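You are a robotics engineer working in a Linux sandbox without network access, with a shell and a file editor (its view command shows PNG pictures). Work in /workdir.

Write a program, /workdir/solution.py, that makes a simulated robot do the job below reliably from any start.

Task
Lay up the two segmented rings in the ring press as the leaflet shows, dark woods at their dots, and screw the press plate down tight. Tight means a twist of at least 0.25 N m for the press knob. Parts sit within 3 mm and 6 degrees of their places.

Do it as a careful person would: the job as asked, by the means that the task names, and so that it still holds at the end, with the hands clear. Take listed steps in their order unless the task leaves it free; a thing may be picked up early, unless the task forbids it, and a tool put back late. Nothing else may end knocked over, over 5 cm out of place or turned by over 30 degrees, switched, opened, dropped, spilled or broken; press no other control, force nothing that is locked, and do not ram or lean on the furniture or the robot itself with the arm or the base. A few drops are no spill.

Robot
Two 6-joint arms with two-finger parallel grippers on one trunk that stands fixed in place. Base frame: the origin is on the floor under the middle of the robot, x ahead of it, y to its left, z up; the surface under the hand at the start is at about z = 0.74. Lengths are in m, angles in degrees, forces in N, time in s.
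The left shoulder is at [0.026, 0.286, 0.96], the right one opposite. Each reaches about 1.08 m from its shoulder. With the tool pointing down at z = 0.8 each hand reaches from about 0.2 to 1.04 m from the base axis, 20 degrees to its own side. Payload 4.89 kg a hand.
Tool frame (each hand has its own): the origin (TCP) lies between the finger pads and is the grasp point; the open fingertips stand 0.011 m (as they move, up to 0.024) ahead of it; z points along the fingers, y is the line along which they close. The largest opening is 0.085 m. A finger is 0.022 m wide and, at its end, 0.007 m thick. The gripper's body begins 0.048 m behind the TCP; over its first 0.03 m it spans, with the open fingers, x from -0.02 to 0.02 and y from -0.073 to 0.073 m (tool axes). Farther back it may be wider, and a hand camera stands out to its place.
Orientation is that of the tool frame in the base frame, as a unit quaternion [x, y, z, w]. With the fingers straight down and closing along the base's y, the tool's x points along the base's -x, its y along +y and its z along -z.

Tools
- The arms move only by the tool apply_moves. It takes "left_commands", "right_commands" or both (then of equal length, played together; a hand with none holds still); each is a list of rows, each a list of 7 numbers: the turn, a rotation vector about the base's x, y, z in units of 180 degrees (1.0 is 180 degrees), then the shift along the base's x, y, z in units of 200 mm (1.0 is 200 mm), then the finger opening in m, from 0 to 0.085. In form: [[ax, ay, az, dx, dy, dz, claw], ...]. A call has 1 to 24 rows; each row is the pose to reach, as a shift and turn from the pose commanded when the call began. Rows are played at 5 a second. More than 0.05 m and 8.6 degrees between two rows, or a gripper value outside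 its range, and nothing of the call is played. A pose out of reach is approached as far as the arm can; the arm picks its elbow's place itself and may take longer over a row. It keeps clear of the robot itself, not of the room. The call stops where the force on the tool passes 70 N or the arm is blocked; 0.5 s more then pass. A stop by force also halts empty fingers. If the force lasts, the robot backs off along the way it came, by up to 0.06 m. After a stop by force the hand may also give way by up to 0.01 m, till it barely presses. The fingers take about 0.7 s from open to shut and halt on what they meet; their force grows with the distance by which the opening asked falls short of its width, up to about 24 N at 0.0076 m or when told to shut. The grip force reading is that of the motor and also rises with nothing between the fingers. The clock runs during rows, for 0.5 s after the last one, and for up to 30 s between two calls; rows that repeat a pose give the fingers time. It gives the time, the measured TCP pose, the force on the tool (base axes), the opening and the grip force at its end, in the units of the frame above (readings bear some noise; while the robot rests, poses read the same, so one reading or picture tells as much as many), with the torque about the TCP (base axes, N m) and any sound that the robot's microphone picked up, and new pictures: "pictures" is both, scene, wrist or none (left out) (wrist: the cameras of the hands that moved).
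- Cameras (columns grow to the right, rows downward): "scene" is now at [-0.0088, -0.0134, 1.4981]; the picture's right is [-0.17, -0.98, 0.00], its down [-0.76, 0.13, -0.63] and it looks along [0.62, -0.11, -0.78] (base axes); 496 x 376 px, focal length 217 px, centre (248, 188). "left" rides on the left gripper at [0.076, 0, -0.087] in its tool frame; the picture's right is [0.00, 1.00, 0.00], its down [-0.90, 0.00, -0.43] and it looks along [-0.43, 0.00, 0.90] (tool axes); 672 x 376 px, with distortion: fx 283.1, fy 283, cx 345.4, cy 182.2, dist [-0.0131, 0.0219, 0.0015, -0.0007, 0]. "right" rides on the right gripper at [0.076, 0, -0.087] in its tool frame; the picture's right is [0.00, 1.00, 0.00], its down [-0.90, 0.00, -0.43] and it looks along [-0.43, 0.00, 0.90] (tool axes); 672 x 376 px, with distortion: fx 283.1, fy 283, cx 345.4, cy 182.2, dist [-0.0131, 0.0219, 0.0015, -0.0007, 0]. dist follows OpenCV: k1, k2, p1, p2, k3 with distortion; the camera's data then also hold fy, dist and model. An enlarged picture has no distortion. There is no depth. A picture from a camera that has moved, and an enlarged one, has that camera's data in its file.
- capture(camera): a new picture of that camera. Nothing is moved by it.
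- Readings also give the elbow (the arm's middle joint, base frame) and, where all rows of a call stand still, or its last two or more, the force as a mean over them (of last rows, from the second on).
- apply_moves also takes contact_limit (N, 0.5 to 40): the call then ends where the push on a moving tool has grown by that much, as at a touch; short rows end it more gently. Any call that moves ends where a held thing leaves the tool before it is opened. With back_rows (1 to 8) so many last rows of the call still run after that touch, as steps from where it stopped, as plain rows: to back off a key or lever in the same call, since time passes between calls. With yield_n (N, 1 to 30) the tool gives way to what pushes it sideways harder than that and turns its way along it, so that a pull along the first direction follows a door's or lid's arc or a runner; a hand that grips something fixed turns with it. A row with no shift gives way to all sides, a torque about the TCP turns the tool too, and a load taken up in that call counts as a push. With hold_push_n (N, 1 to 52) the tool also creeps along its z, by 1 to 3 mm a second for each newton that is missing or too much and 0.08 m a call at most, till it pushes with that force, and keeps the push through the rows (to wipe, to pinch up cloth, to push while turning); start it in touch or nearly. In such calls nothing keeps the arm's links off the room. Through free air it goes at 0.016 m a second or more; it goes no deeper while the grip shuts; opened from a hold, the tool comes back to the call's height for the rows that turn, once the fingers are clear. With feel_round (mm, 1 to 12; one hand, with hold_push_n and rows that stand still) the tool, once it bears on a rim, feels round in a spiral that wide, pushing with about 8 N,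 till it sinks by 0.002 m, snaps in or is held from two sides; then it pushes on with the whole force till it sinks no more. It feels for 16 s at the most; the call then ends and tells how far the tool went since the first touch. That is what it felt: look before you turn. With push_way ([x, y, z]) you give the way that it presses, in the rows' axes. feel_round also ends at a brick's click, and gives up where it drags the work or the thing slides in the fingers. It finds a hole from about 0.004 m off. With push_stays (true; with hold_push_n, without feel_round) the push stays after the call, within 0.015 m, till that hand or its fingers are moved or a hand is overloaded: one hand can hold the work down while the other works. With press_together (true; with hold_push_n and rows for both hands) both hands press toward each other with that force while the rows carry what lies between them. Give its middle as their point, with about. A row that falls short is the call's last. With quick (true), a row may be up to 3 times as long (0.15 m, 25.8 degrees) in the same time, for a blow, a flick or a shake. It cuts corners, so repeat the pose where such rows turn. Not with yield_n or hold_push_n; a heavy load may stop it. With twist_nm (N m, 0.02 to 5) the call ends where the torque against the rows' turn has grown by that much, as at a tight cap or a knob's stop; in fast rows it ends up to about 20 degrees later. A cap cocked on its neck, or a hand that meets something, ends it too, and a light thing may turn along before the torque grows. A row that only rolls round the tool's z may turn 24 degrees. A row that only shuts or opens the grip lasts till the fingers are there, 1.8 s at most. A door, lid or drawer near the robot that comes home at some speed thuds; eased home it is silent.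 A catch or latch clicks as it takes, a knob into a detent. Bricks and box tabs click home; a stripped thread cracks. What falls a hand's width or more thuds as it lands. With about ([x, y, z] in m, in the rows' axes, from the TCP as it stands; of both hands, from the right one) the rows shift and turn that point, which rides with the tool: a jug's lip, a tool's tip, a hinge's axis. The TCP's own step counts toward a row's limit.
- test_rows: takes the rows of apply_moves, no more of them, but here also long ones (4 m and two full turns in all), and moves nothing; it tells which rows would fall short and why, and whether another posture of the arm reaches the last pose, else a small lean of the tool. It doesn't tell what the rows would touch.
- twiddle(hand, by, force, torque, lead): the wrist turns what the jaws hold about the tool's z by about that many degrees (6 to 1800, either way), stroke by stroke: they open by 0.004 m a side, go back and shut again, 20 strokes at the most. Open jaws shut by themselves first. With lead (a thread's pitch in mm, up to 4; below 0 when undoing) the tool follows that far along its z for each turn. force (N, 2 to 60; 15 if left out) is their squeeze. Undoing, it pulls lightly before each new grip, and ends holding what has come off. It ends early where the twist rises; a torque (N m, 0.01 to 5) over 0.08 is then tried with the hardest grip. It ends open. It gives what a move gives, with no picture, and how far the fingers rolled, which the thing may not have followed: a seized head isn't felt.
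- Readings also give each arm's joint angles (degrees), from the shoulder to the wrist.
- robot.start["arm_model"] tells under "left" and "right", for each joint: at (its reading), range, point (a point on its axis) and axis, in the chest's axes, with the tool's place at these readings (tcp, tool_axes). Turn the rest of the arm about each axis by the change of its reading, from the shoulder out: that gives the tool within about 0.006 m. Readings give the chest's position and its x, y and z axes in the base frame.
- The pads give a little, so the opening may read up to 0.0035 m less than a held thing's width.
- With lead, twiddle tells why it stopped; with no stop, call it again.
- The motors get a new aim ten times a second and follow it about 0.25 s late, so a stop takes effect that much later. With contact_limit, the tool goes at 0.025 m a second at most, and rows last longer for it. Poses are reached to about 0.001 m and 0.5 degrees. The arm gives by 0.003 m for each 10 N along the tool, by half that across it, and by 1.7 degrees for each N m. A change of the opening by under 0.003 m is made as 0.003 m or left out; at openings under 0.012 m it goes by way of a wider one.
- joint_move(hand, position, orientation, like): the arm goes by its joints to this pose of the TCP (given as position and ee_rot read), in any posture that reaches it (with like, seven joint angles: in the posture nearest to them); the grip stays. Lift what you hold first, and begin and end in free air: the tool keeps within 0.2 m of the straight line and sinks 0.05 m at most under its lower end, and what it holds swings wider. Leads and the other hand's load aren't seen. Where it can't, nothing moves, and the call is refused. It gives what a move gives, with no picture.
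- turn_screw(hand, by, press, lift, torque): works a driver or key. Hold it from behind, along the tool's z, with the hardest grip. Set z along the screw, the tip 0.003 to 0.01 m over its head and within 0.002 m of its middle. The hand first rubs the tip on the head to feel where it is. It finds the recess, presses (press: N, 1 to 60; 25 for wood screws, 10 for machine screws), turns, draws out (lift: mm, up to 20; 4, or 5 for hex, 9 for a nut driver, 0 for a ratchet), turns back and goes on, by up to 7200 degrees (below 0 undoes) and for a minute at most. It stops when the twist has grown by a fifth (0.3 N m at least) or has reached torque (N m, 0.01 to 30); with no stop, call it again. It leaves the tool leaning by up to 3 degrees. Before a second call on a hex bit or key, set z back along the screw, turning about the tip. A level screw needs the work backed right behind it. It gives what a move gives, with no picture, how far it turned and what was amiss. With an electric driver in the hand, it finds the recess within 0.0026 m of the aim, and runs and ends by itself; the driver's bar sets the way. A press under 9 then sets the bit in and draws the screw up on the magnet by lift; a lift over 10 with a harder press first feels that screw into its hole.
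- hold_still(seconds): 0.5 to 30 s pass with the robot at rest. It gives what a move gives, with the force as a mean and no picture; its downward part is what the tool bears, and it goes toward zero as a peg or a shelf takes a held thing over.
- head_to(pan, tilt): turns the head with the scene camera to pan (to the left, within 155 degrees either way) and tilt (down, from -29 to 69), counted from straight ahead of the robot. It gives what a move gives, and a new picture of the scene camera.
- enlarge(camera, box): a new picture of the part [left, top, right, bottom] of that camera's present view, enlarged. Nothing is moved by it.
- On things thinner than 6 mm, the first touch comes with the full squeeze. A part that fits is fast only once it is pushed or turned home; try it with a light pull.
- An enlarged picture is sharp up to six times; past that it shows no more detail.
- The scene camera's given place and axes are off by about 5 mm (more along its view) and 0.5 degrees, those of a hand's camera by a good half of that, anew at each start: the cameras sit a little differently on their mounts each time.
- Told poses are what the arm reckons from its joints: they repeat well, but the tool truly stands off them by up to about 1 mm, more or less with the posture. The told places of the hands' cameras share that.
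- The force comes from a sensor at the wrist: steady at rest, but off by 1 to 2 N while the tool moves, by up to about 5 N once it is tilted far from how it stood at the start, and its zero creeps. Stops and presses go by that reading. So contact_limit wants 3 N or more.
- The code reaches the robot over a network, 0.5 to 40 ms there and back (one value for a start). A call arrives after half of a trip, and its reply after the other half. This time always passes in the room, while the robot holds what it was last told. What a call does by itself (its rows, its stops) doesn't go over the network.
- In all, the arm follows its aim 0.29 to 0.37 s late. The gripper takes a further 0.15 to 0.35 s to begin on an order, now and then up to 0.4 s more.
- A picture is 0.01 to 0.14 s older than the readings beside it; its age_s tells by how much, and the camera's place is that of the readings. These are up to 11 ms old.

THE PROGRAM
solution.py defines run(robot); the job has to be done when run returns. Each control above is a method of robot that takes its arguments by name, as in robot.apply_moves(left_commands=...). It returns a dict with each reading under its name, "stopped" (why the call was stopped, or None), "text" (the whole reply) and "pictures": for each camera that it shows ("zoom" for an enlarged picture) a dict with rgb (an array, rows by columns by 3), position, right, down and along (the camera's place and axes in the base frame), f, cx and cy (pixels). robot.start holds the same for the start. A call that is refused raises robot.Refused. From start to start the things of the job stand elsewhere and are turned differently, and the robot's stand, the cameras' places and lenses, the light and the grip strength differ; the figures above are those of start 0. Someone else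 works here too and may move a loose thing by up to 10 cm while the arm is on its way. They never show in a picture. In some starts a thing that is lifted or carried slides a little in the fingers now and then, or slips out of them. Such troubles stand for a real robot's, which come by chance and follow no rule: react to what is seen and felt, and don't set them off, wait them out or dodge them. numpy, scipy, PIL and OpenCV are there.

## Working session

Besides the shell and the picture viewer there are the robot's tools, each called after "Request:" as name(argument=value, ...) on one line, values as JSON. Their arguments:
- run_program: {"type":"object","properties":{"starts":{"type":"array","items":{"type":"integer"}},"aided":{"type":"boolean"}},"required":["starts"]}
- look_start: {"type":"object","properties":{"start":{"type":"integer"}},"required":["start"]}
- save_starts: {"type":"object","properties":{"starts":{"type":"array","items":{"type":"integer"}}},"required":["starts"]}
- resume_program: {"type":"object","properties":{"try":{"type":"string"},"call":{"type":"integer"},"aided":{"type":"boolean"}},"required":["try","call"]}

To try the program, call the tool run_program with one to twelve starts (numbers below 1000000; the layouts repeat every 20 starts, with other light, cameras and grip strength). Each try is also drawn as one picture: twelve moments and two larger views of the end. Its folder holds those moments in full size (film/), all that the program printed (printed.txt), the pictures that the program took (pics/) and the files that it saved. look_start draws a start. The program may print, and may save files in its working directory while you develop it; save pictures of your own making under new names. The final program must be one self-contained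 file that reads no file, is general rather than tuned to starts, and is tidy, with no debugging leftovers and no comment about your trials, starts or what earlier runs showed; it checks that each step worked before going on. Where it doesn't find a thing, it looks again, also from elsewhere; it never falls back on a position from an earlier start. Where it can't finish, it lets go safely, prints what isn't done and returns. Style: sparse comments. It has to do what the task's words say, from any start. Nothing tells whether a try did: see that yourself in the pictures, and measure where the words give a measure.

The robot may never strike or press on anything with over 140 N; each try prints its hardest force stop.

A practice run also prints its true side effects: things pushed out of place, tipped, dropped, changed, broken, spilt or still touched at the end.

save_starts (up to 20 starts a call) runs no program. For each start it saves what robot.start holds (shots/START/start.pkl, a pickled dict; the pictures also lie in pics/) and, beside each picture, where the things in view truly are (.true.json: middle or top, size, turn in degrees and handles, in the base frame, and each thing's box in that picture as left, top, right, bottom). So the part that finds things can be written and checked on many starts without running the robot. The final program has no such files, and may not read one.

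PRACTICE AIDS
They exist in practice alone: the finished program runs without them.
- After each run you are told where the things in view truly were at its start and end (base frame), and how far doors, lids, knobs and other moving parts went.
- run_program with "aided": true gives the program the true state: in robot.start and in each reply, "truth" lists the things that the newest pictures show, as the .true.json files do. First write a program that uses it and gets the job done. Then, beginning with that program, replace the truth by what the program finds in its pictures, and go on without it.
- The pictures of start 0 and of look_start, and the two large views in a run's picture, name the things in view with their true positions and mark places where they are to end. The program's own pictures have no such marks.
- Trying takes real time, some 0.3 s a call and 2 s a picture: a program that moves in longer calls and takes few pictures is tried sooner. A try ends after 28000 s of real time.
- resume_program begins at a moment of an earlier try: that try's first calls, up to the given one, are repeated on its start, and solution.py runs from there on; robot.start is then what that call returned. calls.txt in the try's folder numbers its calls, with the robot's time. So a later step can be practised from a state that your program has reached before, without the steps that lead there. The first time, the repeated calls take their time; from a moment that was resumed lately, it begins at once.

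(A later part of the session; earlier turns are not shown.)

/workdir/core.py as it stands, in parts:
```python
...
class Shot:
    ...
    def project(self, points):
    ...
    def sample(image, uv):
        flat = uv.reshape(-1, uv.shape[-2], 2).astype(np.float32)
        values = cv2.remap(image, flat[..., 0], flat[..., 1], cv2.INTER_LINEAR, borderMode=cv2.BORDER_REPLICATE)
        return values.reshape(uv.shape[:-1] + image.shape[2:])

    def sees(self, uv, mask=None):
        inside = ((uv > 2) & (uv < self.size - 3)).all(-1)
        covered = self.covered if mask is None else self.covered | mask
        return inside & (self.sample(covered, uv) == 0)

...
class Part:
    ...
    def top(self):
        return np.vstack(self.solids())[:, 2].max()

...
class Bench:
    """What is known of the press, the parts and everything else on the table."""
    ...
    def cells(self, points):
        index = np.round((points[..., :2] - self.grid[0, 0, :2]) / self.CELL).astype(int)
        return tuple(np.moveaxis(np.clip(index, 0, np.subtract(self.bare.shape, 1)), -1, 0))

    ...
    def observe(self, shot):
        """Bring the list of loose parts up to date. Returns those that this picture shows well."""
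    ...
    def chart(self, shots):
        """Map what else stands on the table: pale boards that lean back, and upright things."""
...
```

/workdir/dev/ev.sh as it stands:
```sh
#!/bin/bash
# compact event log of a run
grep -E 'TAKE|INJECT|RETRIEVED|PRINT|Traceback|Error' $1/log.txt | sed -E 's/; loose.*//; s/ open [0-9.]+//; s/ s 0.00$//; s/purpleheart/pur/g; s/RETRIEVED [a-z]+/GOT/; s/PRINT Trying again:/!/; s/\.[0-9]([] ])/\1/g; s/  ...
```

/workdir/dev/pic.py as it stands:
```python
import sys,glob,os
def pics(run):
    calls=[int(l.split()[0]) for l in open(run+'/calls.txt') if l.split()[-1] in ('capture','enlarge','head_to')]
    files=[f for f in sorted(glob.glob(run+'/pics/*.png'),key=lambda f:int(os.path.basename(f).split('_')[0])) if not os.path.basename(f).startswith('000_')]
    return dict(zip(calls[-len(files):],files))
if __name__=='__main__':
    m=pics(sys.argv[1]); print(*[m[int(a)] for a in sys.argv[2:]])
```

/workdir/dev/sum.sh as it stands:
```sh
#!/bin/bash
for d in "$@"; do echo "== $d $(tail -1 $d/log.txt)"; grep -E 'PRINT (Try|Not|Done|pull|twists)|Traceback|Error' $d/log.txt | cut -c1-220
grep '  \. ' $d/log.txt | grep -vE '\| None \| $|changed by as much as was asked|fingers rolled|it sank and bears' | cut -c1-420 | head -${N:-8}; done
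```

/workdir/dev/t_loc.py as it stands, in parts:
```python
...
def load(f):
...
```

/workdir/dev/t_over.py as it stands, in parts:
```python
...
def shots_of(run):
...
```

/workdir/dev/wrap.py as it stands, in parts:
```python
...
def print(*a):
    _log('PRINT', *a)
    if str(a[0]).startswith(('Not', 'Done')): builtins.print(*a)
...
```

```bash
cd /workdir && dev/sum.sh runs/028_start12{1,4,6,7}; echo; dev/ev.sh runs/028_start122 | tail -12; echo; dev/ev.sh runs/028_start125; grep -n 'loose' runs/028_start125/log.txt | head -3 | cut -c1-250; N=20 dev/sum.sh runs/028_start125 | cut -c1-330
```

```text
== runs/028_start121 [317 672s] END cpu 25.951352323000002
[316 669s] PRINT Done: both rings are laid up and the press plate is screwed down tight.
[303 490s]   . apply_moves {'right_commands': 3, 'hold_push_n': 6, 'feel_round': 4, 'push_way': [0, 0, -1]} [0.6717 0.0443 0.8726] F [-9.7 -1.3  8.4] T 0.01 o 0.0416 | None | the right tool went since the first touch: [0.0006, -0.0004, 0.0]
== runs/028_start124 [347 750s] END cpu 34.106035042
[346 746s] PRINT Done: both rings are laid up and the press plate is screwed down tight.
== runs/028_start126 [325 688s] END cpu 29.778997397
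[54 94s] PRINT Trying again: a walnut is not where it was
[324 684s] PRINT Done: both rings are laid up and the press plate is screwed down tight.
== runs/028_start127 [302 636s] END cpu 24.27975354
[301 632s] PRINT Done: both rings are laid up and the press plate is screwed down tight.

[37] TAKE right walnut [ 503 -172 740. ] yaw 33 tilt 0 s 0.84 cost 0 lean 37 yaw 124 -> walnut [621 43 758. ] yaw 180 tilt 0.0
[56] TAKE right walnut [ 674 -217 740. ] yaw -159 tilt 0 s 0.87 cost 0 lean 37 yaw -69 -> walnut [670 93 758. ] yaw 90 tilt 0.0
[69] TAKE right walnut [448 -81 740. ] yaw -142 tilt 0 s 0.74 cost 0 lean 37 yaw 128 -> walnut [670 -5 758. ] yaw -90 tilt 0.0
[81] TAKE left walnut [585 215 740. ] yaw -8 tilt 0 s 0.76 cost 1 lean 37 yaw 82 -> walnut [719 43 758. ] yaw -0 tilt 0.0
[95] TAKE left maple [485 31 740. ] yaw 147 tilt 0 s 0.90 cost 0 lean 37 yaw -122 -> maple [705 8 758. ] yaw -45 tilt 0.0
[109] TAKE left maple [656 322 740. ] yaw -174 tilt 0 s 0.79 cost 0 lean 37 yaw -85 -> maple [705 78 758. ] yaw 45 tilt 0.0
[112] ! a maple is not where it was
[118] GOT maple [635 413 740. ] yaw -176 tilt 0 s -1.30
[124] GOT maple [561 286 760. ] yaw -14 tilt 0 s 0.34
[124] TAKE left maple [561 286 740. ] yaw -14 tilt 0 s 0.93 cost 0 lean 37 yaw -105 -> maple [635 9. 758. ] yaw -135 tilt 0.0
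[139] TAKE left maple [ 352 -117 740. ] yaw 46 tilt 0 s 0.78 cost 1 lean 37 yaw -44 -> maple [635 78 758. ] yaw 135 tilt 0.0
[152] PRINT Not finished: there is no room to take a maple. Left to do: 1 maple, 4 pur, 4 cherry, 1 plate, 1 washer, 1 knob.

[37] TAKE right walnut [ 665. -225 739] yaw 64 tilt 0 s 0.86 cost 0 lean 37 yaw 155 -> walnut [570 -55 757] yaw 180 tilt 0.0
[50] TAKE right walnut [ 441 -265 739] yaw 170 tilt 0 s 0.80 cost 0 lean 37 yaw 80 -> walnut [619 -6 757] yaw 90 tilt 0.0
[63] TAKE right walnut [ 321 -181 739] yaw 77 tilt 0 s 0.86 cost 0 lean 37 yaw -13 -> walnut [669 -55 757] yaw -0 tilt 0.0
[99] GOT walnut [668 -56 777] yaw 3 tilt 0 s 0.32
[105] GOT walnut [668 -56. 777] yaw 0 tilt 0 s 0.29
[111] GOT walnut [567 -56 777] yaw 178 tilt 0 s 0.37
[117] GOT walnut [568 -56 777] yaw 178 tilt 0 s 0.30
[125] TAKE right walnut [436 27 739] yaw -28 tilt 0 s 0.75 cost 1 lean 37 yaw 61 -> walnut [ 619 -105 757] yaw -90 tilt 0.0
[146] TAKE right walnut [ 618 -105 760. ] yaw -88 tilt 7 s 0.73 cost 5 lean -20 yaw 2 -> walnut [ 509 -255 739] yaw 45 tilt 0.0
[161] GOT walnut [ 523 -388 758] yaw -18 tilt 85 s 0.54
[167] GOT walnut [ 544 -420 739] yaw 54 tilt 0 s 0.47
[190] GOT walnut [ 515 -257 746] yaw 47 tilt 18 s 0.44
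[196] GOT walnut [ 595 -233 759] yaw -29 tilt 0 s 0.28
[202] GOT walnut [567 -56 777] yaw 178 tilt 0 s 0.35
[208] GOT walnut [621 -7. 777] yaw 89 tilt 0 s 0.32
[231] GOT walnut [ 513 -260. 759] yaw 44 tilt 0 s 0.39
[237] GOT walnut [ 513 -259 759] yaw 44 tilt 0 s 0.30
[243] GOT walnut [569 -55 777] yaw -176 tilt 0 s 0.36
[249] GOT walnut [620 -6. 777] yaw 89 tilt 0 s 0.31
[272] GOT walnut [ 510 -256 759] yaw 44 tilt 0 s 0.33
[278] GOT walnut [ 510 -256 759] yaw 45 tilt 0 s 0.30
[284] GOT walnut [668 -55 777] yaw 0 tilt 0 s 0.37
[290] GOT walnut [569 -55 777] yaw 179 tilt 0 s 0.31
[290] PRINT Not finished: a walnut was not found. Left to do: 1 walnut, 4 maple, 4 pur, 4 cherry, 1 plate, 1 washer, 1 knob.
32:[37 52s] loose che0.89 che0.87 che0.88 kno0.91 map0.84 map0.79 pur0.89 pur0.96 pur0.93 wal0.86 wal0.80 wal0.86 was1.00
88:[84 129s] loose che0.89 che0.84 che0.88 kno0.91 map0.84 map0.72 pur0.90 pur0.96 pur0.90 was1.00
94:[93 142s] loose che0.85 che0.94 che0.84 kno0.91 map0.72 map0.90 pur0.92 pur0.84 pur0.92 pur0.88
== runs/028_start125 [291 440s] END cpu 96.693863634
[290 432s] PRINT Not finished: a walnut was not found. Left to do: 1 walnut, 4 maple, 4 purpleheart, 4 cherry, 1 plate, 1 washer, 1 knob.
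[147 216s]   . apply_moves {'right_commands': 6} [ 0.6177 -0.0785  0.8335] F [1.9 5.7 1.4] T -0.09 o 0.0535 | stopped in row 6 (right hand): the force on the tool passed its limit at 90 N (the readings are from after the stop); the commanded pose is now the measured one | stops so far: 1, the hardest at 90 N / stopped in row 6 (
[148 218s]   . apply_moves {'right_commands': 7} [ 0.6056 -0.1044  0.8239] F [-0.2  0.   1. ] T -0.03 o 0.0413 | None | stops so far: 1, the hardest at 90 N
[149 219s]   . apply_moves {'right_commands': 1} [ 0.6057 -0.1044  0.8239] F [-0.1  0.1  1.2] T -0.03 o 0.0413 | None | stops so far: 1, the hardest at 90 N
[150 220s]   . apply_moves {'right_commands': 1, 'contact_limit': 5.0} [ 0.606  -0.1043  0.7912] F [0.1 0.2 1.8] T -0.03 o 0.0413 | None | stops so far: 1, the hardest at 90 N
[151 222s]   . apply_moves {'right_commands': 1} [ 0.6057 -0.105   0.7914] F [0.2 1.4 1.9] T -0.02 o 0.026 | None | stops so far: 1, the hardest at 90 N
[152 226s]   . apply_moves {'right_commands': 20} [ 0.5215 -0.2671  0.8011] F [ 0.2 -0.8 -1.6] T 0.0 o 0.026 | None | stops so far: 1, the hardest at 90 N
[154 230s]   . apply_moves {'right_commands': 1} [ 0.522  -0.267   0.7687] F [ 0.1 -1.2 -0.5] T -0.01 o 0.032 | None | stops so far: 1, the hardest at 90 N
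[155 231s]   . apply_moves {'right_commands': 1} [ 0.5217 -0.2675  0.8082] F [ 0.2 -0.7 -1.6] T -0.02 o 0.032 | None | stops so far: 1, the hardest at 90 N
[156 235s]   . apply_moves {'right_commands': 19} [ 0.5546 -0.369   0.8565] F [-1.2 -0.3 -1.2] T -0.01 o 0.0853 | None | stops so far: 1, the hardest at 90 N
[158 237s]   . apply_moves {'right_commands': 5} [ 0.4876 -0.2558  0.8904] F [-0.1  0.2  0.8] T -0.03 o 0.0853 | None | stops so far: 1, the hardest at 90 N
[160 238s]   . apply_moves {'right_commands': 5} [ 0.5544 -0.1432  0.8557] F [-1.  -0.9 -0.7] T -0.01 o 0.0853 | None | stops so far: 1, the hardest at 90 N
[162 243s]   . apply_moves {'right_commands': 9} [ 0.6383 -0.4371  0.8566] F [-1.2 -0.1 -0.6] T 0.05 o 0.0853 | None | stops so far: 1, the hardest at 90 N
[164 244s]   . apply_moves {'right_commands': 5} [ 0.5094 -0.4141  0.89  ] F [ 0.6 -0.5  0.1] T 0.0 o 0.0853 | None | stops so far: 1, the hardest at 90 N
[166 246s]   . apply_moves {'right_commands': 5} [ 0.4653 -0.2921  0.8567] F [-0.9 -0.3 -0.5] T 0.05 o 0.0853 | None | stops so far: 1, the hardest at 90 N
[168 252s]   . apply_moves {'right_commands': 8} [ 0.448  -0.2259  0.939 ] F [-1.1 -0.8 -1. ] T -0.02 o 0.0 | None | stops so far: 1, the hardest at 90 N
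[170 253s]   . apply_moves {'right_commands': 4} [ 0.5556 -0.2259  0.9467] F [-0.8 -0.4 -0.6] T 0.0 o 0.0 | None | stops so far: 1, the hardest at 90 N
[172 255s]   . apply_moves {'right_commands': 4} [ 0.6712 -0.2256  0.9566] F [ 0.  -0.4  0.1] T 0.0 o 0.0 | None | stops so far: 1, the hardest at 90 N
[174 256s]   . apply_moves {'right_commands': 4} [ 0.7722 -0.2253  0.9785] F [-0.1 -0.7  0.6] T -0.01 o 0.0 | None | stops so far: 1, the hardest at 90 N
[176 262s]   . apply_moves {'right_commands': 12} [ 0.4201 -0.4493  1.0994] F [-0.1 -0.2  0.3] T -0.01 o 0.0 | None | stops so far: 1, the hardest at 90 N
[177 265s]   . apply_moves {'left_commands': 11} [0.4481 0.1138 0.9384] F [ 0.2 -0.5  1.5] T -0.04 o 0.0 | None | stops so far: 1, the hardest at 90 N
```

View /workdir/runs/028_start125/film.png

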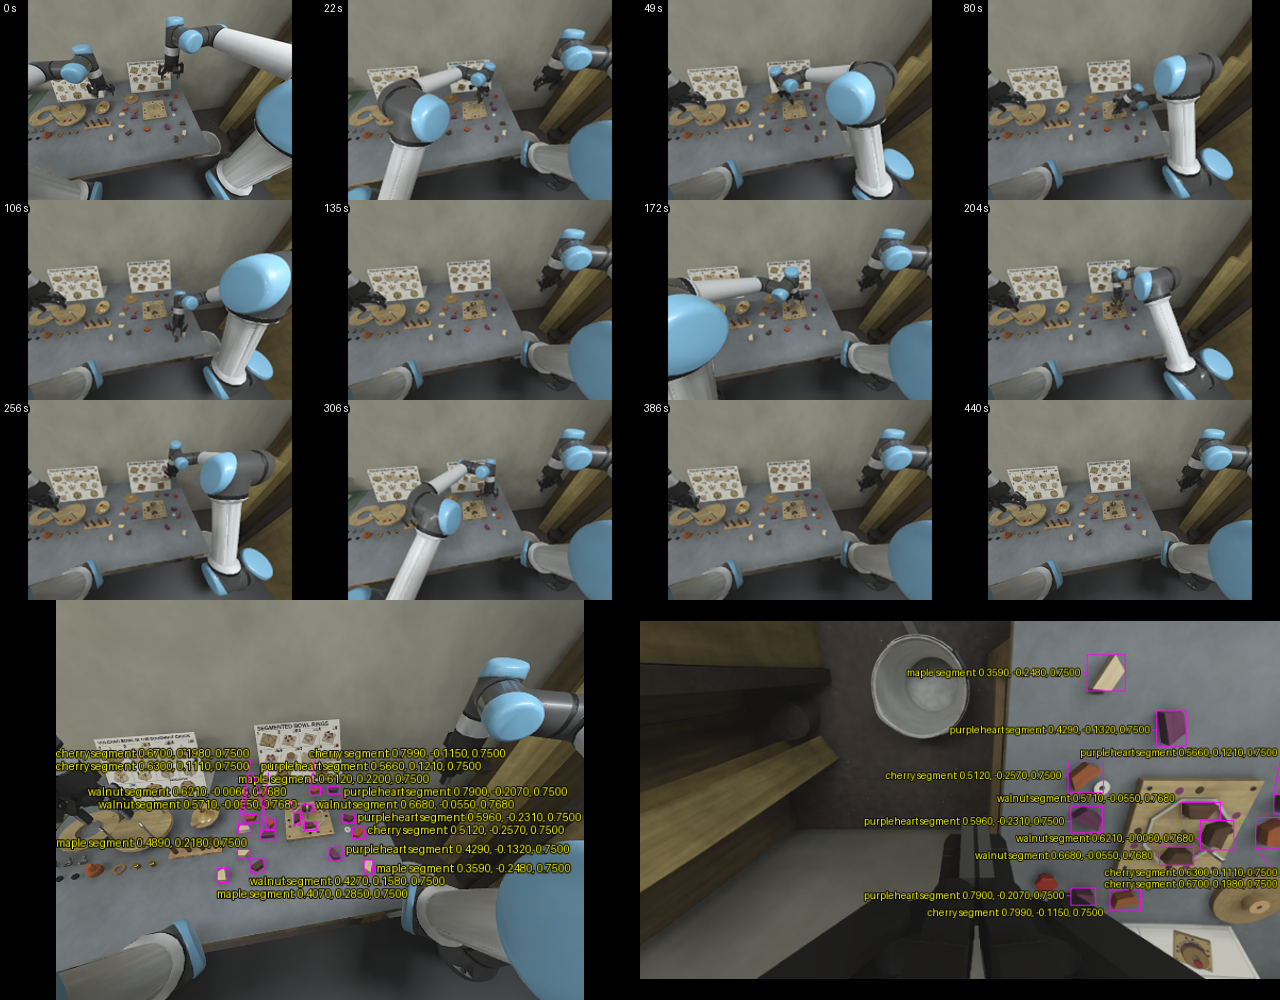

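View /workdir/runs/028_start122/film.png

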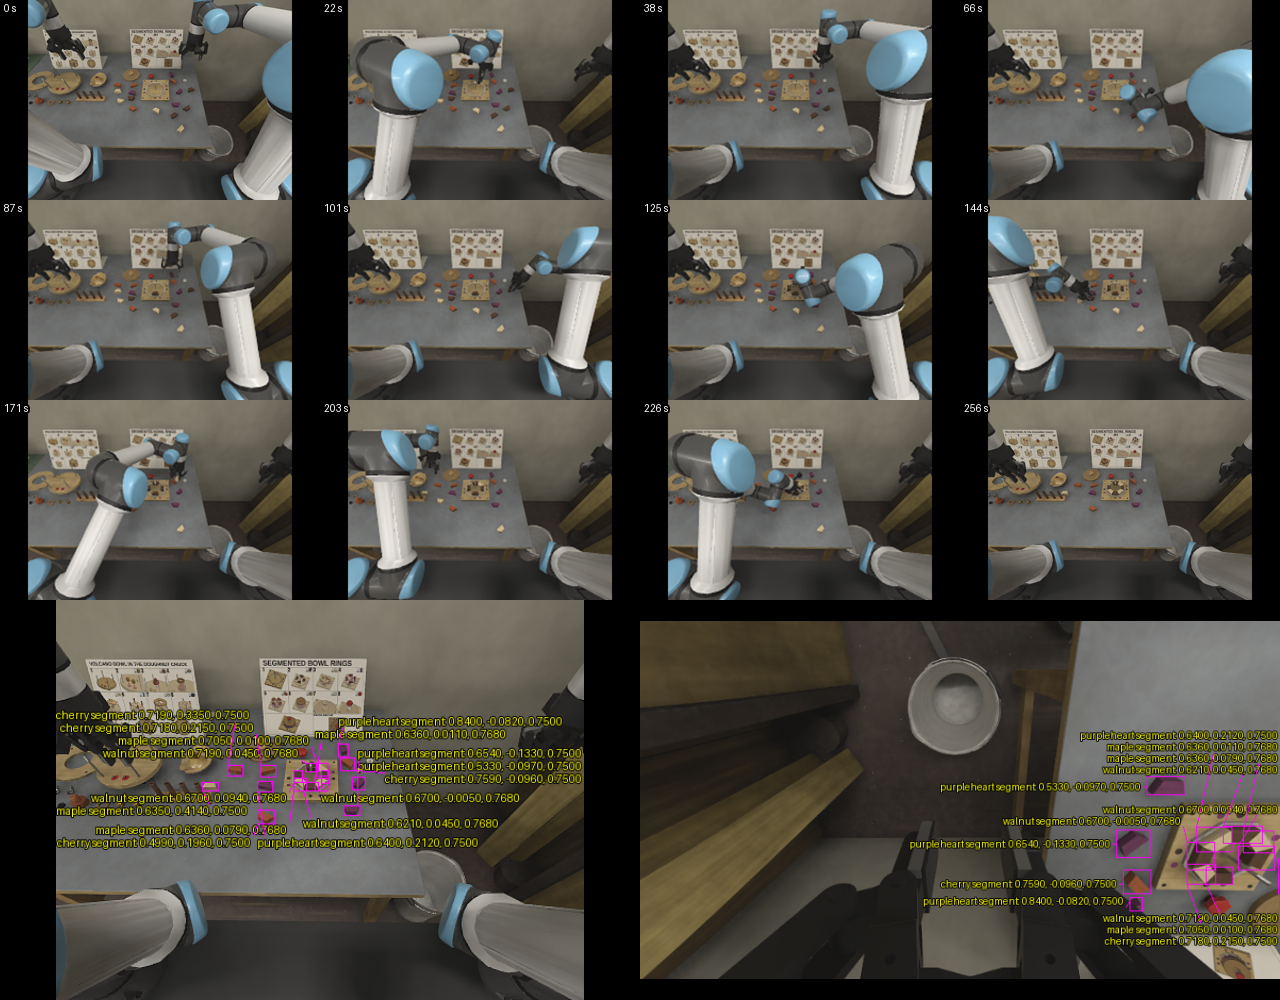

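```bash
cd /workdir && cat /tmp/d5.py; cat dev/t_over.py; ls runs/028_start125/pics | head -60 | tr '\n' ' '; sed -n 1,34p runs/028_start125/log.txt | cut -c1-170
```

```text
import sys; sys.path[:0]=['/workdir','/workdir/dev']
from t_over import *
def one(run):
    d,shots=shots_of(run); b=S.Bench(d['press'])
    for s in shots: b.observe(s)
    b.chart(shots); return run[5:]+f' {len(b.loose)} '+' '.join(f'{p.kind[:3]}{p.score:.2f}' for p in sorted(b.loose,key=lambda p:p.score) if p.score<0.75 or p.kind=='washer')
from multiprocessing import Pool
cv2.setNumThreads(0)
print('\n'.join(Pool(2).map(one,sys.argv[1:])))
import pickle,glob,sys,cv2,numpy as np,json
sys.path[:0]=['.','dev']
import core as S
from pic import pics
def shots_of(run):
    d=pickle.load(open(sorted(glob.glob(run+'/state_*.pkl'))[0],'rb')); m=pics(run); L=open(run+'/log.txt').read().splitlines()
    out=[]
    for side in (0,1):
        ks=[k for k in m if ('left','right')[side] in m[k]][:4]
        for k in ks:
            f=m[k]; j=json.load(open(f[:-4]+'.json')); j['rgb']=cv2.imread(f)[:,:,::-1]; s=S.Shot(j,d['mounts'][side])
            cam=S.rot_y(-S.LENS_TILT)@np.array([[0,-1,0],[1,0,0],[0,0,1]]); ax=s.told_axes@cam.T; at=s.told_at-ax@S.LENS
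            s.cover([at+x@ax.T for x in S.finger_solids(0.0)],0.002); s.k=k; out.append(s)
    return d,out
if __name__=='__main__':
    d,shots=shots_of(sys.argv[1]); b=S.Bench(d['press'])
    for s in shots:
        c=b.observe(s); print(s.k,[(np.round(p.at,3).tolist(),round(p.score,2)) for p in b.loose if p.kind=='washer'])
    b.chart(shots); print(len(b.loose),[(np.round(p.at,3).tolist(),round(p.score,2)) for p in b.loose if p.kind=='washer'])
    P=np.array([1.021,-0.247,0]); print(b.on_table[b.cells(P)],b.clutter[b.cells(P)],d['on_table'][b.cells(P)],d['clutter'][b.cells(P)])
    im=np.dstack([b.on_table*90,b.bare*120,np.clip(b.clutter*1500,0,255)]).astype(np.uint8); i,j=b.cells(P); im[i-1:i+2,j-1:j+2]=255
    cv2.imwrite('/tmp/a.png',cv2.resize(im[::-1,::-1],None,fx=3,fy=3,interpolation=0))
000_left.json 000_left.png 000_right.json 000_right.png 000_scene.json 000_scene.png 005_left.json 005_left.png 007_left.json 007_left.png 009_left.json 009_left.png 011_left.json 011_left.png 014_left.json 014_left.png 016_left.json 016_left.png 020_left.json 020_left.png 022_left.json 022_left.png 026_right.json 026_right.png 028_right.json 028_right.png 031_right.json 031_right.png 033_right.json 033_right.png 035_right.json 035_right.png 038_right.json 038_right.png 042_right.json 042_right.png 044_right.json 044_right.png 047_right.json 047_right.png 054_right.json 054_right.png 060_right.json 060_right.png 064_right.json 064_right.png 070_right.json 070_right.png 076_right.json 076_right.png 079_right.json 079_right.png 086_right.json 086_right.png 091_right.json 091_right.png 094_right.json 094_right.png 096_right.json 096_right.png [1 2s]   . apply_moves {'left_commands': 7} [0.4192 0.4499 1.1002] F [-0.3  1.1  0.2] T 0.0 o 0.0853 | None | 
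[2 4s]   . apply_moves {'right_commands': 8} [ 0.4194 -0.4503  1.1005] F [-0.2  0.   0.2] T -0.01 o 0.0853 | None | 
[3 7s]   . apply_moves {'left_commands': 11} [0.4373 0.1071 0.9381] F [ 0.1 -0.1  0.5] T 0.0 o 0.0 | None | 
[5 9s]   . apply_moves {'left_commands': 4} [0.5468 0.1075 0.9469] F [-0.8 -0.3  0.4] T -0.01 o 0.0 | None | 
[7 10s]   . apply_moves {'left_commands': 4} [0.6613 0.1077 0.957 ] F [-0.3  0.   0.8] T 0.01 o 0.0 | None | 
[9 12s]   . apply_moves {'left_commands': 4} [0.7621 0.1077 0.9791] F [ 0.6 -0.6 -0.2] T 0.03 o 0.0 | None | 
[11 14s]   . apply_moves {'left_commands': 8} [ 0.5617 -0.0446  0.9009] F [ 0.2 -0.3  0. ] T 0.0 o 0.0853 | None | 
[13 17s]   . apply_moves {'left_commands': 12} [ 0.6296 -0.0285  0.9043] F [0.  0.6 0.9] T 0.0 o 0.0853 | None | 
[15 22s]   . apply_moves {'left_commands': 20} [ 0.6003 -0.0928  0.9038] F [-0.5 -0.3  0.8] T 0.0 o 0.0853 | None | 
[16 23s]   . apply_moves {'left_commands': 3} [ 0.5965 -0.0996  0.9041] F [ 0.2  0.  -0.2] T 0.02 o 0.0853 | None | 
[18 26s]   . apply_moves {'left_commands': 13} [ 0.6347 -0.0719  0.9069] F [-0.2 -0.1  1.7] T 0.0 o 0.0853 | None | 
[19 26s] press [-0.7 -1.9 -0.6] -0.08 score 0.88
[19 26s] press [-1.  -0.6  0.4] -0.02 score 0.89
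[19 26s] press [-1.5 -0.2  0.6] -0.05 score 0.91
[19 26s] press [-0.6  0.2  0.4] -0.11 score 0.89
[19 26s] calibrated left [ 0.6201 -0.0557  0.7573 -0.0232] [-0.0045  0.0015  0.0018  0.0007  0.0053  0.0006]
[20 32s]   . apply_moves {'left_commands': 16} [0.4196 0.4499 1.0999] F [ 0.6 -0.5  0.1] T 0.0 o 0.0853 | None | 
[21 34s]   . apply_moves {'right_commands': 8} [ 0.438  -0.2319  0.9391] F [-0.7 -0.6 -1.4] T 0.0 o 0.0 | None | 
[23 35s]   . apply_moves {'right_commands': 4} [ 0.5467 -0.2324  0.947 ] F [-0.5 -0.6 -0.5] T 0.0 o 0.0 | None | 
[25 36s]   . apply_moves {'right_commands': 4} [ 0.6618 -0.2323  0.9571] F [-0.3  0.2  0.2] T -0.01 o 0.0 | None | 
[27 38s]   . apply_moves {'right_commands': 4} [ 0.7619 -0.2329  0.9788] F [-0.5  0.1  0.6] T -0.03 o 0.0 | None | 
[29 40s]   . apply_moves {'right_commands': 8} [ 0.5614 -0.0803  0.9001] F [0.7 0.2 1. ] T -0.01 o 0.0848 | None | 
[31 43s]   . apply_moves {'right_commands': 12} [ 0.6303 -0.0972  0.9047] F [-0.3 -0.8 -0.5] T -0.03 o 0.0853 | None | 
[33 48s]   . apply_moves {'right_commands': 20} [ 0.5991 -0.0316  0.9046] F [-0.3  0.2  0.3] T 0.01 o 0.0853 | None | 
[34 49s]   . apply_moves {'right_commands': 3} [ 0.5964 -0.0255  0.9041] F [-0.4  0.2  0.5] T 0.01 o 0.0853 | None | 
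[36 52s]   . apply_moves {'right_commands': 13} [ 0.6349 -0.0531  0.9068] F [-0.6 -0.1 -0.3] T 0.02 o 0.0853 | None | 
[37 52s] press [-3.6 -2.8  5.5] 0.01 score 0.86
[37 52s] press [-1.2  1.4  7. ] -0.02 score 0.91
[37 52s] press [-0.2 -0.3  6.9] -0.01 score 0.91
[37 52s] press [-0.6 -1.4  7.2] -0.0 score 0.89
[37 52s] calibrated right [ 0.6195 -0.0559  0.7583 -0.0419] [-0.0016  0.0011  0.0071  0.0052 -0.0043 -0.0004]
[37 52s] loose che0.89 che0.87 che0.88 kno0.91 map0.84 map0.79 pur0.89 pur0.96 pur0.93 wal0.86 wal0.80 wal0.86 was1.00
[37 52s] TAKE right walnut [ 665.  -225.2  739.8] yaw 64.8 tilt 0.0 s 0.86 cost 0.6 lean 37 yaw 155 open 0.040 -> walnut [570.5 -55.8 757.8] yaw 180.0 tilt 0.0 s 0.00
[38 64s]   . apply_moves {'right_commands': 19} [ 0.6557 -0.2208  0.8066] F [-1.5  1.6  2. ] T -0.1 o 0.04 | None | 
```

```bash
cd /workdir && cat > /tmp/m1.py <<'EOF'
import sys; sys.path[:0]=['/workdir','/workdir/dev']
from t_over import *
rows=[]
for run in sys.argv[1:]:
    d,shots=shots_of(run); b=S.Bench(d['press'])
    for s in shots:
        c=b.observe(s)
    before=list(b.loose)
    b.chart(shots); print(run,len(before),len(b.loose),[(p.kind,np.round(p.at[:2],3).tolist(),round(p.score,2)) for p in before if p not in b.loose])
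    im=np.dstack([b.on_table*90,b.bare*120,np.clip(b.clutter*1500,0,255)]).astype(np.uint8)
    for p in before:
        i,j=b.cells(p.at); im[i-1:i+2,j-1:j+2]=255 if p in b.loose else (0,255,255)
    s=shots[1]; uv=s.project(b.grid); top=s.sample(s.rgb,uv)*s.sees(uv)[...,None]
    rows.append(np.hstack([cv2.resize(im[::-1,::-1],None,fx=2.4,fy=2.4,interpolation=0),cv2.resize(np.uint8(top[::-1,::-1,::-1]),None,fx=2.4,fy=2.4)]))
cv2.imwrite('/tmp/a.png',np.vstack(rows))
cv2.imwrite('/tmp/b.png',np.vstack([np.hstack([np.uint8(s.rgb[:,:,::-1]) for s in shots_of(sys.argv[1])[1][i:i+2]]) for i in (0,2)]))
EOF
OMP_NUM_THREADS=1 python /tmp/m1.py runs/028_start125 runs/028_start122
```

```text
runs/028_start125 18 13 [('purpleheart', [0.566, 0.12], np.float64(0.95)), ('cherry', [0.63, 0.11], np.float64(0.94)), ('plate', [0.795, 0.144], np.float64(0.95)), ('walnut', [0.557, -0.565], np.float64(0.66)), ('walnut', [0.616, -0.565], np.float64(0.58))]
runs/028_start122 22 19 [('walnut', [0.63, -0.468], np.float64(0.61)), ('maple', [1.095, 0.086], np.float64(0.53)), ('maple', [1.157, 0.121], np.float64(0.52))]
```

View /tmp/a.png

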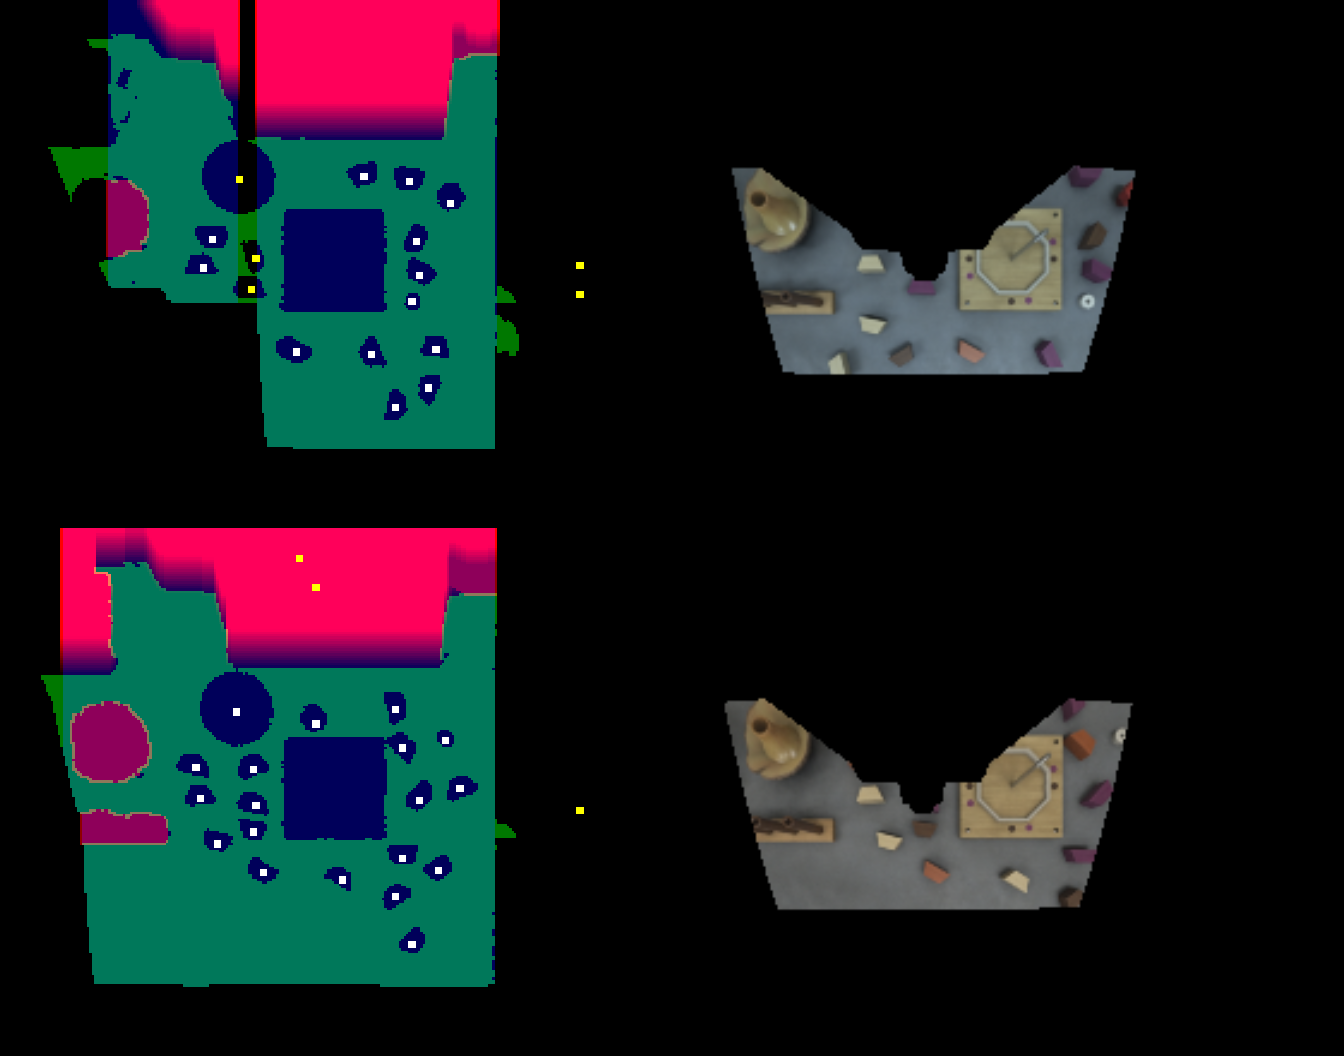

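View /tmp/b.png

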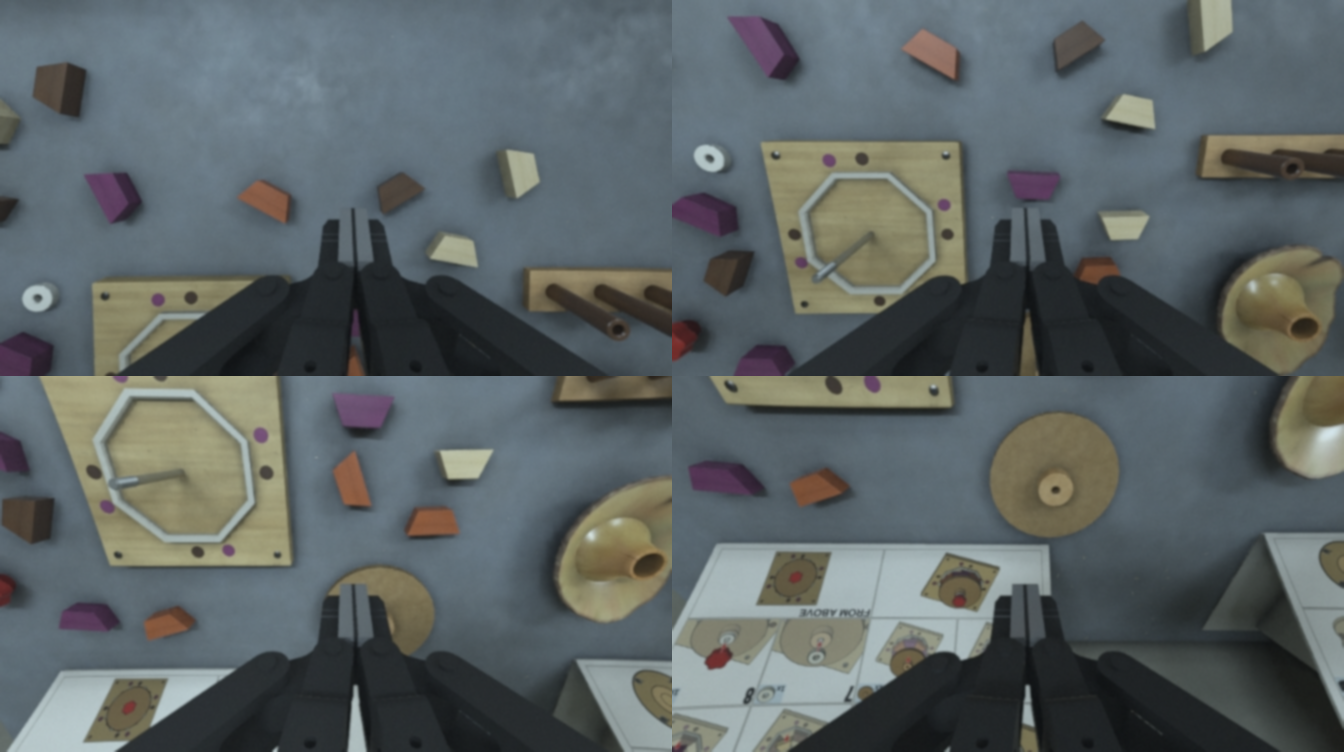

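Request:
save_starts(starts=[200,201,202,203,204,205,206,207,208,209,210,211,212,213,214,215,216,217,218,219])

```text
shots/200: start.pkl, pics/000_scene.true.json, pics/000_right.true.json, pics/000_left.true.json
shots/201: start.pkl, pics/000_scene.true.json, pics/000_right.true.json, pics/000_left.true.json
shots/202: start.pkl, pics/000_scene.true.json, pics/000_right.true.json, pics/000_left.true.json
shots/203: start.pkl, pics/000_scene.true.json, pics/000_right.true.json, pics/000_left.true.json
shots/204: start.pkl, pics/000_scene.true.json, pics/000_right.true.json, pics/000_left.true.json
shots/205: start.pkl, pics/000_scene.true.json, pics/000_right.true.json, pics/000_left.true.json
shots/206: start.pkl, pics/000_scene.true.json, pics/000_right.true.json, pics/000_left.true.json
shots/207: start.pkl, pics/000_scene.true.json, pics/000_right.true.json, pics/000_left.true.json
shots/208: start.pkl, pics/000_scene.true.json, pics/000_right.true.json, pics/000_left.true.json
shots/209: start.pkl, pics/000_scene.true.json, pics/000_right.true.json, pics/000_left.true.json
shots/210: start.pkl, pics/000_scene.true.json, pics/000_right.true.json, pics/000_left.true.json
shots/211: start.pkl, pics/000_scene.true.json, pics/000_right.true.json, pics/000_left.true.json
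shots/212: start.pkl, pics/000_scene.true.json, pics/000_right.true.json, pics/000_left.true.json
shots/213: start.pkl, pics/000_scene.true.json, pics/000_right.true.json, pics/000_left.true.json
shots/214: start.pkl, pics/000_scene.true.json, pics/000_right.true.json, pics/000_left.true.json
shots/215: start.pkl, pics/000_scene.true.json, pics/000_right.true.json, pics/000_left.true.json
shots/216: start.pkl, pics/000_scene.true.json, pics/000_right.true.json, pics/000_left.true.json
shots/217: start.pkl, pics/000_scene.true.json, pics/000_right.true.json, pics/000_left.true.json
shots/218: start.pkl, pics/000_scene.true.json, pics/000_right.true.json, pics/000_left.true.json
shots/219: start.pkl, pics/000_scene.true.json, pics/000_right.true.json, pics/000_left.true.json
```

```bash
cd /workdir && ls shots | tr '\n' ' '; ls -R shots/200 | head -20; python -c "
import json;d=json.load(open(__import__('glob').glob('shots/200/pics/*left.true.json')[0]));print(str(d)[:900])"; sed -n 140,150p runs/028_start125/calls.txt; grep -E '^\[14[0-7] ' runs/028_start125/log.txt | cut -c1-200
```

```text
0 1 10 11 12 13 14 15 16 17 18 19 2 200 201 202 203 204 205 206 207 208 209 210 211 212 213 214 215 216 217 218 219 3 4 5 6 7 8 9 shots/200:
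pics
start.pkl

shots/200/pics:
000_left.json
000_left.png
000_left.true.json
000_right.json
000_right.png
000_right.true.json
000_scene.json
000_scene.png
000_scene.true.json
{'time_s': 0.0, 'things': [{'name': 'walnut segment', 'centre': [0.517, -0.292, 0.75], 'size': [0.026, 0.051, 0.02], 'yaw': 1.0, 'tilt': 0, 'foot_top_z': [0.74, 0.76], 'box': [18, 81, 68, 103]}, {'name': 'walnut segment', 'centre': [0.732, -0.389, 0.75], 'size': [0.026, 0.051, 0.02], 'yaw': 177.0, 'tilt': 0, 'foot_top_z': [0.74, 0.76], 'box': [18, 204, 60, 223]}, {'name': 'walnut segment', 'centre': [0.601, 0.16, 0.75], 'size': [0.026, 0.051, 0.02], 'yaw': 179.0, 'tilt': 0, 'foot_top_z': [0.74, 0.76], 'box': [325, 134, 356, 153]}, {'name': 'walnut segment', 'centre': [0.603, -0.342, 0.75], 'size': [0.026, 0.051, 0.02], 'yaw': 169.0, 'tilt': 0, 'foot_top_z': [0.74, 0.76], 'box': [7, 134, 56, 157]}, {'name': 'maple segment', 'centre': [0.484, 0.014, 0.75], 'size': [0.026, 0.051, 0.02], 'yaw': -23.0, 'tilt': 0, 'foot_top_z': [0.74, 0.76], 'box': [220, 56, 258, 85]}, {'name': 'maple segment'
140 207.9 s capture
141 209.4 s apply_moves
142 209.4 s capture
143 211.0 s apply_moves
144 211.0 s capture
145 212.6 s apply_moves
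146 212.6 s capture
147 215.8 s apply_moves
148 217.8 s apply_moves
149 218.6 s apply_moves
150 220.4 s apply_moves
[140 208s] press [-0.2  0.5  0.3] -0.0 score 0.99
[140 208s] measure 1 walnut [-0.9  0.9  0. ] 1.5 tilt 0.0 s 0.75 
[141 209s]   . apply_moves {'right_commands': 4} [ 0.6648 -0.1688  0.885 ] F [-0.7 -0.7 -0.5] T -0.01 o 0.0853 | None | 
[143 211s]   . apply_moves {'right_commands': 5} [ 0.5984 -0.0561  0.9185] F [ 0.  -0.4  0.7] T -0.01 o 0.0853 | None | 
[145 213s]   . apply_moves {'right_commands': 5} [0.6649 0.0572 0.884 ] F [-0.9 -0.8 -0.5] T -0.01 o 0.0853 | None | 
[146 213s] press [-0.6  0.8 -0.3] -0.04 score 0.97
[146 213s] press [-0.2 -0.   0.2] -0.06 score 0.99
[146 213s] press [-0.3 -0.5  1.1] -0.04 score 0.99
[146 213s] measure 3 walnut [ 0.1  0.3 -0.1] -0.3 tilt 2.4 s 0.93 
[146 213s] measure 3 walnut [-0.2 -0.6 -0.3] -0.3 tilt 1.0 s 0.90 
[146 213s] measure 3 walnut [-0.7 -0.3 -0.4] 0.2 tilt 0.3 s 0.82 
[146 213s] measure 3 walnut [-0.4 -0.3  2.2] 2.0 tilt 7.1 s 0.73 
[146 213s] TAKE right walnut [ 618.4 -105.2  760. ] yaw -88.0 tilt 7.1 s 0.73 cost 5.3 lean -20 yaw 2 open 0.041 -> walnut [ 509.8 -255.8  739.8] yaw 45.0 tilt 0.0 s 0.00
[147 216s]   . apply_moves {'right_commands': 6} [ 0.6177 -0.0785  0.8335] F [1.9 5.7 1.4] T -0.09 o 0.0535 | stopped in row 6 (right hand): the force on the tool passed its limit at 90 N (the reading
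```

Request:
save_starts(starts=[220,221,222,223,224,225,226,227,228,229,230,231,232,233,234,235,236,237,238,239])

```text
shots/220: start.pkl, pics/000_scene.true.json, pics/000_right.true.json, pics/000_left.true.json
shots/221: start.pkl, pics/000_scene.true.json, pics/000_right.true.json, pics/000_left.true.json
shots/222: start.pkl, pics/000_scene.true.json, pics/000_right.true.json, pics/000_left.true.json
shots/223: start.pkl, pics/000_scene.true.json, pics/000_right.true.json, pics/000_left.true.json
shots/224: start.pkl, pics/000_scene.true.json, pics/000_right.true.json, pics/000_left.true.json
shots/225: start.pkl, pics/000_scene.true.json, pics/000_right.true.json, pics/000_left.true.json
shots/226: start.pkl, pics/000_scene.true.json, pics/000_right.true.json, pics/000_left.true.json
shots/227: start.pkl, pics/000_scene.true.json, pics/000_right.true.json, pics/000_left.true.json
shots/228: start.pkl, pics/000_scene.true.json, pics/000_right.true.json, pics/000_left.true.json
shots/229: start.pkl, pics/000_scene.true.json, pics/000_right.true.json, pics/000_left.true.json
shots/230: start.pkl, pics/000_scene.true.json, pics/000_right.true.json, pics/000_left.true.json
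shots/231: start.pkl, pics/000_scene.true.json, pics/000_right.true.json, pics/000_left.true.json
shots/232: start.pkl, pics/000_scene.true.json, pics/000_right.true.json, pics/000_left.true.json
shots/233: start.pkl, pics/000_scene.true.json, pics/000_right.true.json, pics/000_left.true.json
shots/234: start.pkl, pics/000_scene.true.json, pics/000_right.true.json, pics/000_left.true.json
shots/235: start.pkl, pics/000_scene.true.json, pics/000_right.true.json, pics/000_left.true.json
shots/236: start.pkl, pics/000_scene.true.json, pics/000_right.true.json, pics/000_left.true.json
shots/237: start.pkl, pics/000_scene.true.json, pics/000_right.true.json, pics/000_left.true.json
shots/238: start.pkl, pics/000_scene.true.json, pics/000_right.true.json, pics/000_left.true.json
shots/239: start.pkl, pics/000_scene.true.json, pics/000_right.true.json, pics/000_left.true.json
```

Request:
save_starts(starts=[240,241,242,243,244,245,246,247,248,249,250,251,252,253,254,255,256,257,258,259])

```text
shots/240: start.pkl, pics/000_scene.true.json, pics/000_right.true.json, pics/000_left.true.json
shots/241: start.pkl, pics/000_scene.true.json, pics/000_right.true.json, pics/000_left.true.json
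shots/242: start.pkl, pics/000_scene.true.json, pics/000_right.true.json, pics/000_left.true.json
shots/243: start.pkl, pics/000_scene.true.json, pics/000_right.true.json, pics/000_left.true.json
shots/244: start.pkl, pics/000_scene.true.json, pics/000_right.true.json, pics/000_left.true.json
shots/245: start.pkl, pics/000_scene.true.json, pics/000_right.true.json, pics/000_left.true.json
shots/246: start.pkl, pics/000_scene.true.json, pics/000_right.true.json, pics/000_left.true.json
shots/247: start.pkl, pics/000_scene.true.json, pics/000_right.true.json, pics/000_left.true.json
shots/248: start.pkl, pics/000_scene.true.json, pics/000_right.true.json, pics/000_left.true.json
shots/249: start.pkl, pics/000_scene.true.json, pics/000_right.true.json, pics/000_left.true.json
shots/250: start.pkl, pics/000_scene.true.json, pics/000_right.true.json, pics/000_left.true.json
shots/251: start.pkl, pics/000_scene.true.json, pics/000_right.true.json, pics/000_left.true.json
shots/252: start.pkl, pics/000_scene.true.json, pics/000_right.true.json, pics/000_left.true.json
shots/253: start.pkl, pics/000_scene.true.json, pics/000_right.true.json, pics/000_left.true.json
shots/254: start.pkl, pics/000_scene.true.json, pics/000_right.true.json, pics/000_left.true.json
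shots/255: start.pkl, pics/000_scene.true.json, pics/000_right.true.json, pics/000_left.true.json
shots/256: start.pkl, pics/000_scene.true.json, pics/000_right.true.json, pics/000_left.true.json
shots/257: start.pkl, pics/000_scene.true.json, pics/000_right.true.json, pics/000_left.true.json
shots/258: start.pkl, pics/000_scene.true.json, pics/000_right.true.json, pics/000_left.true.json
shots/259: start.pkl, pics/000_scene.true.json, pics/000_right.true.json, pics/000_left.true.json
```

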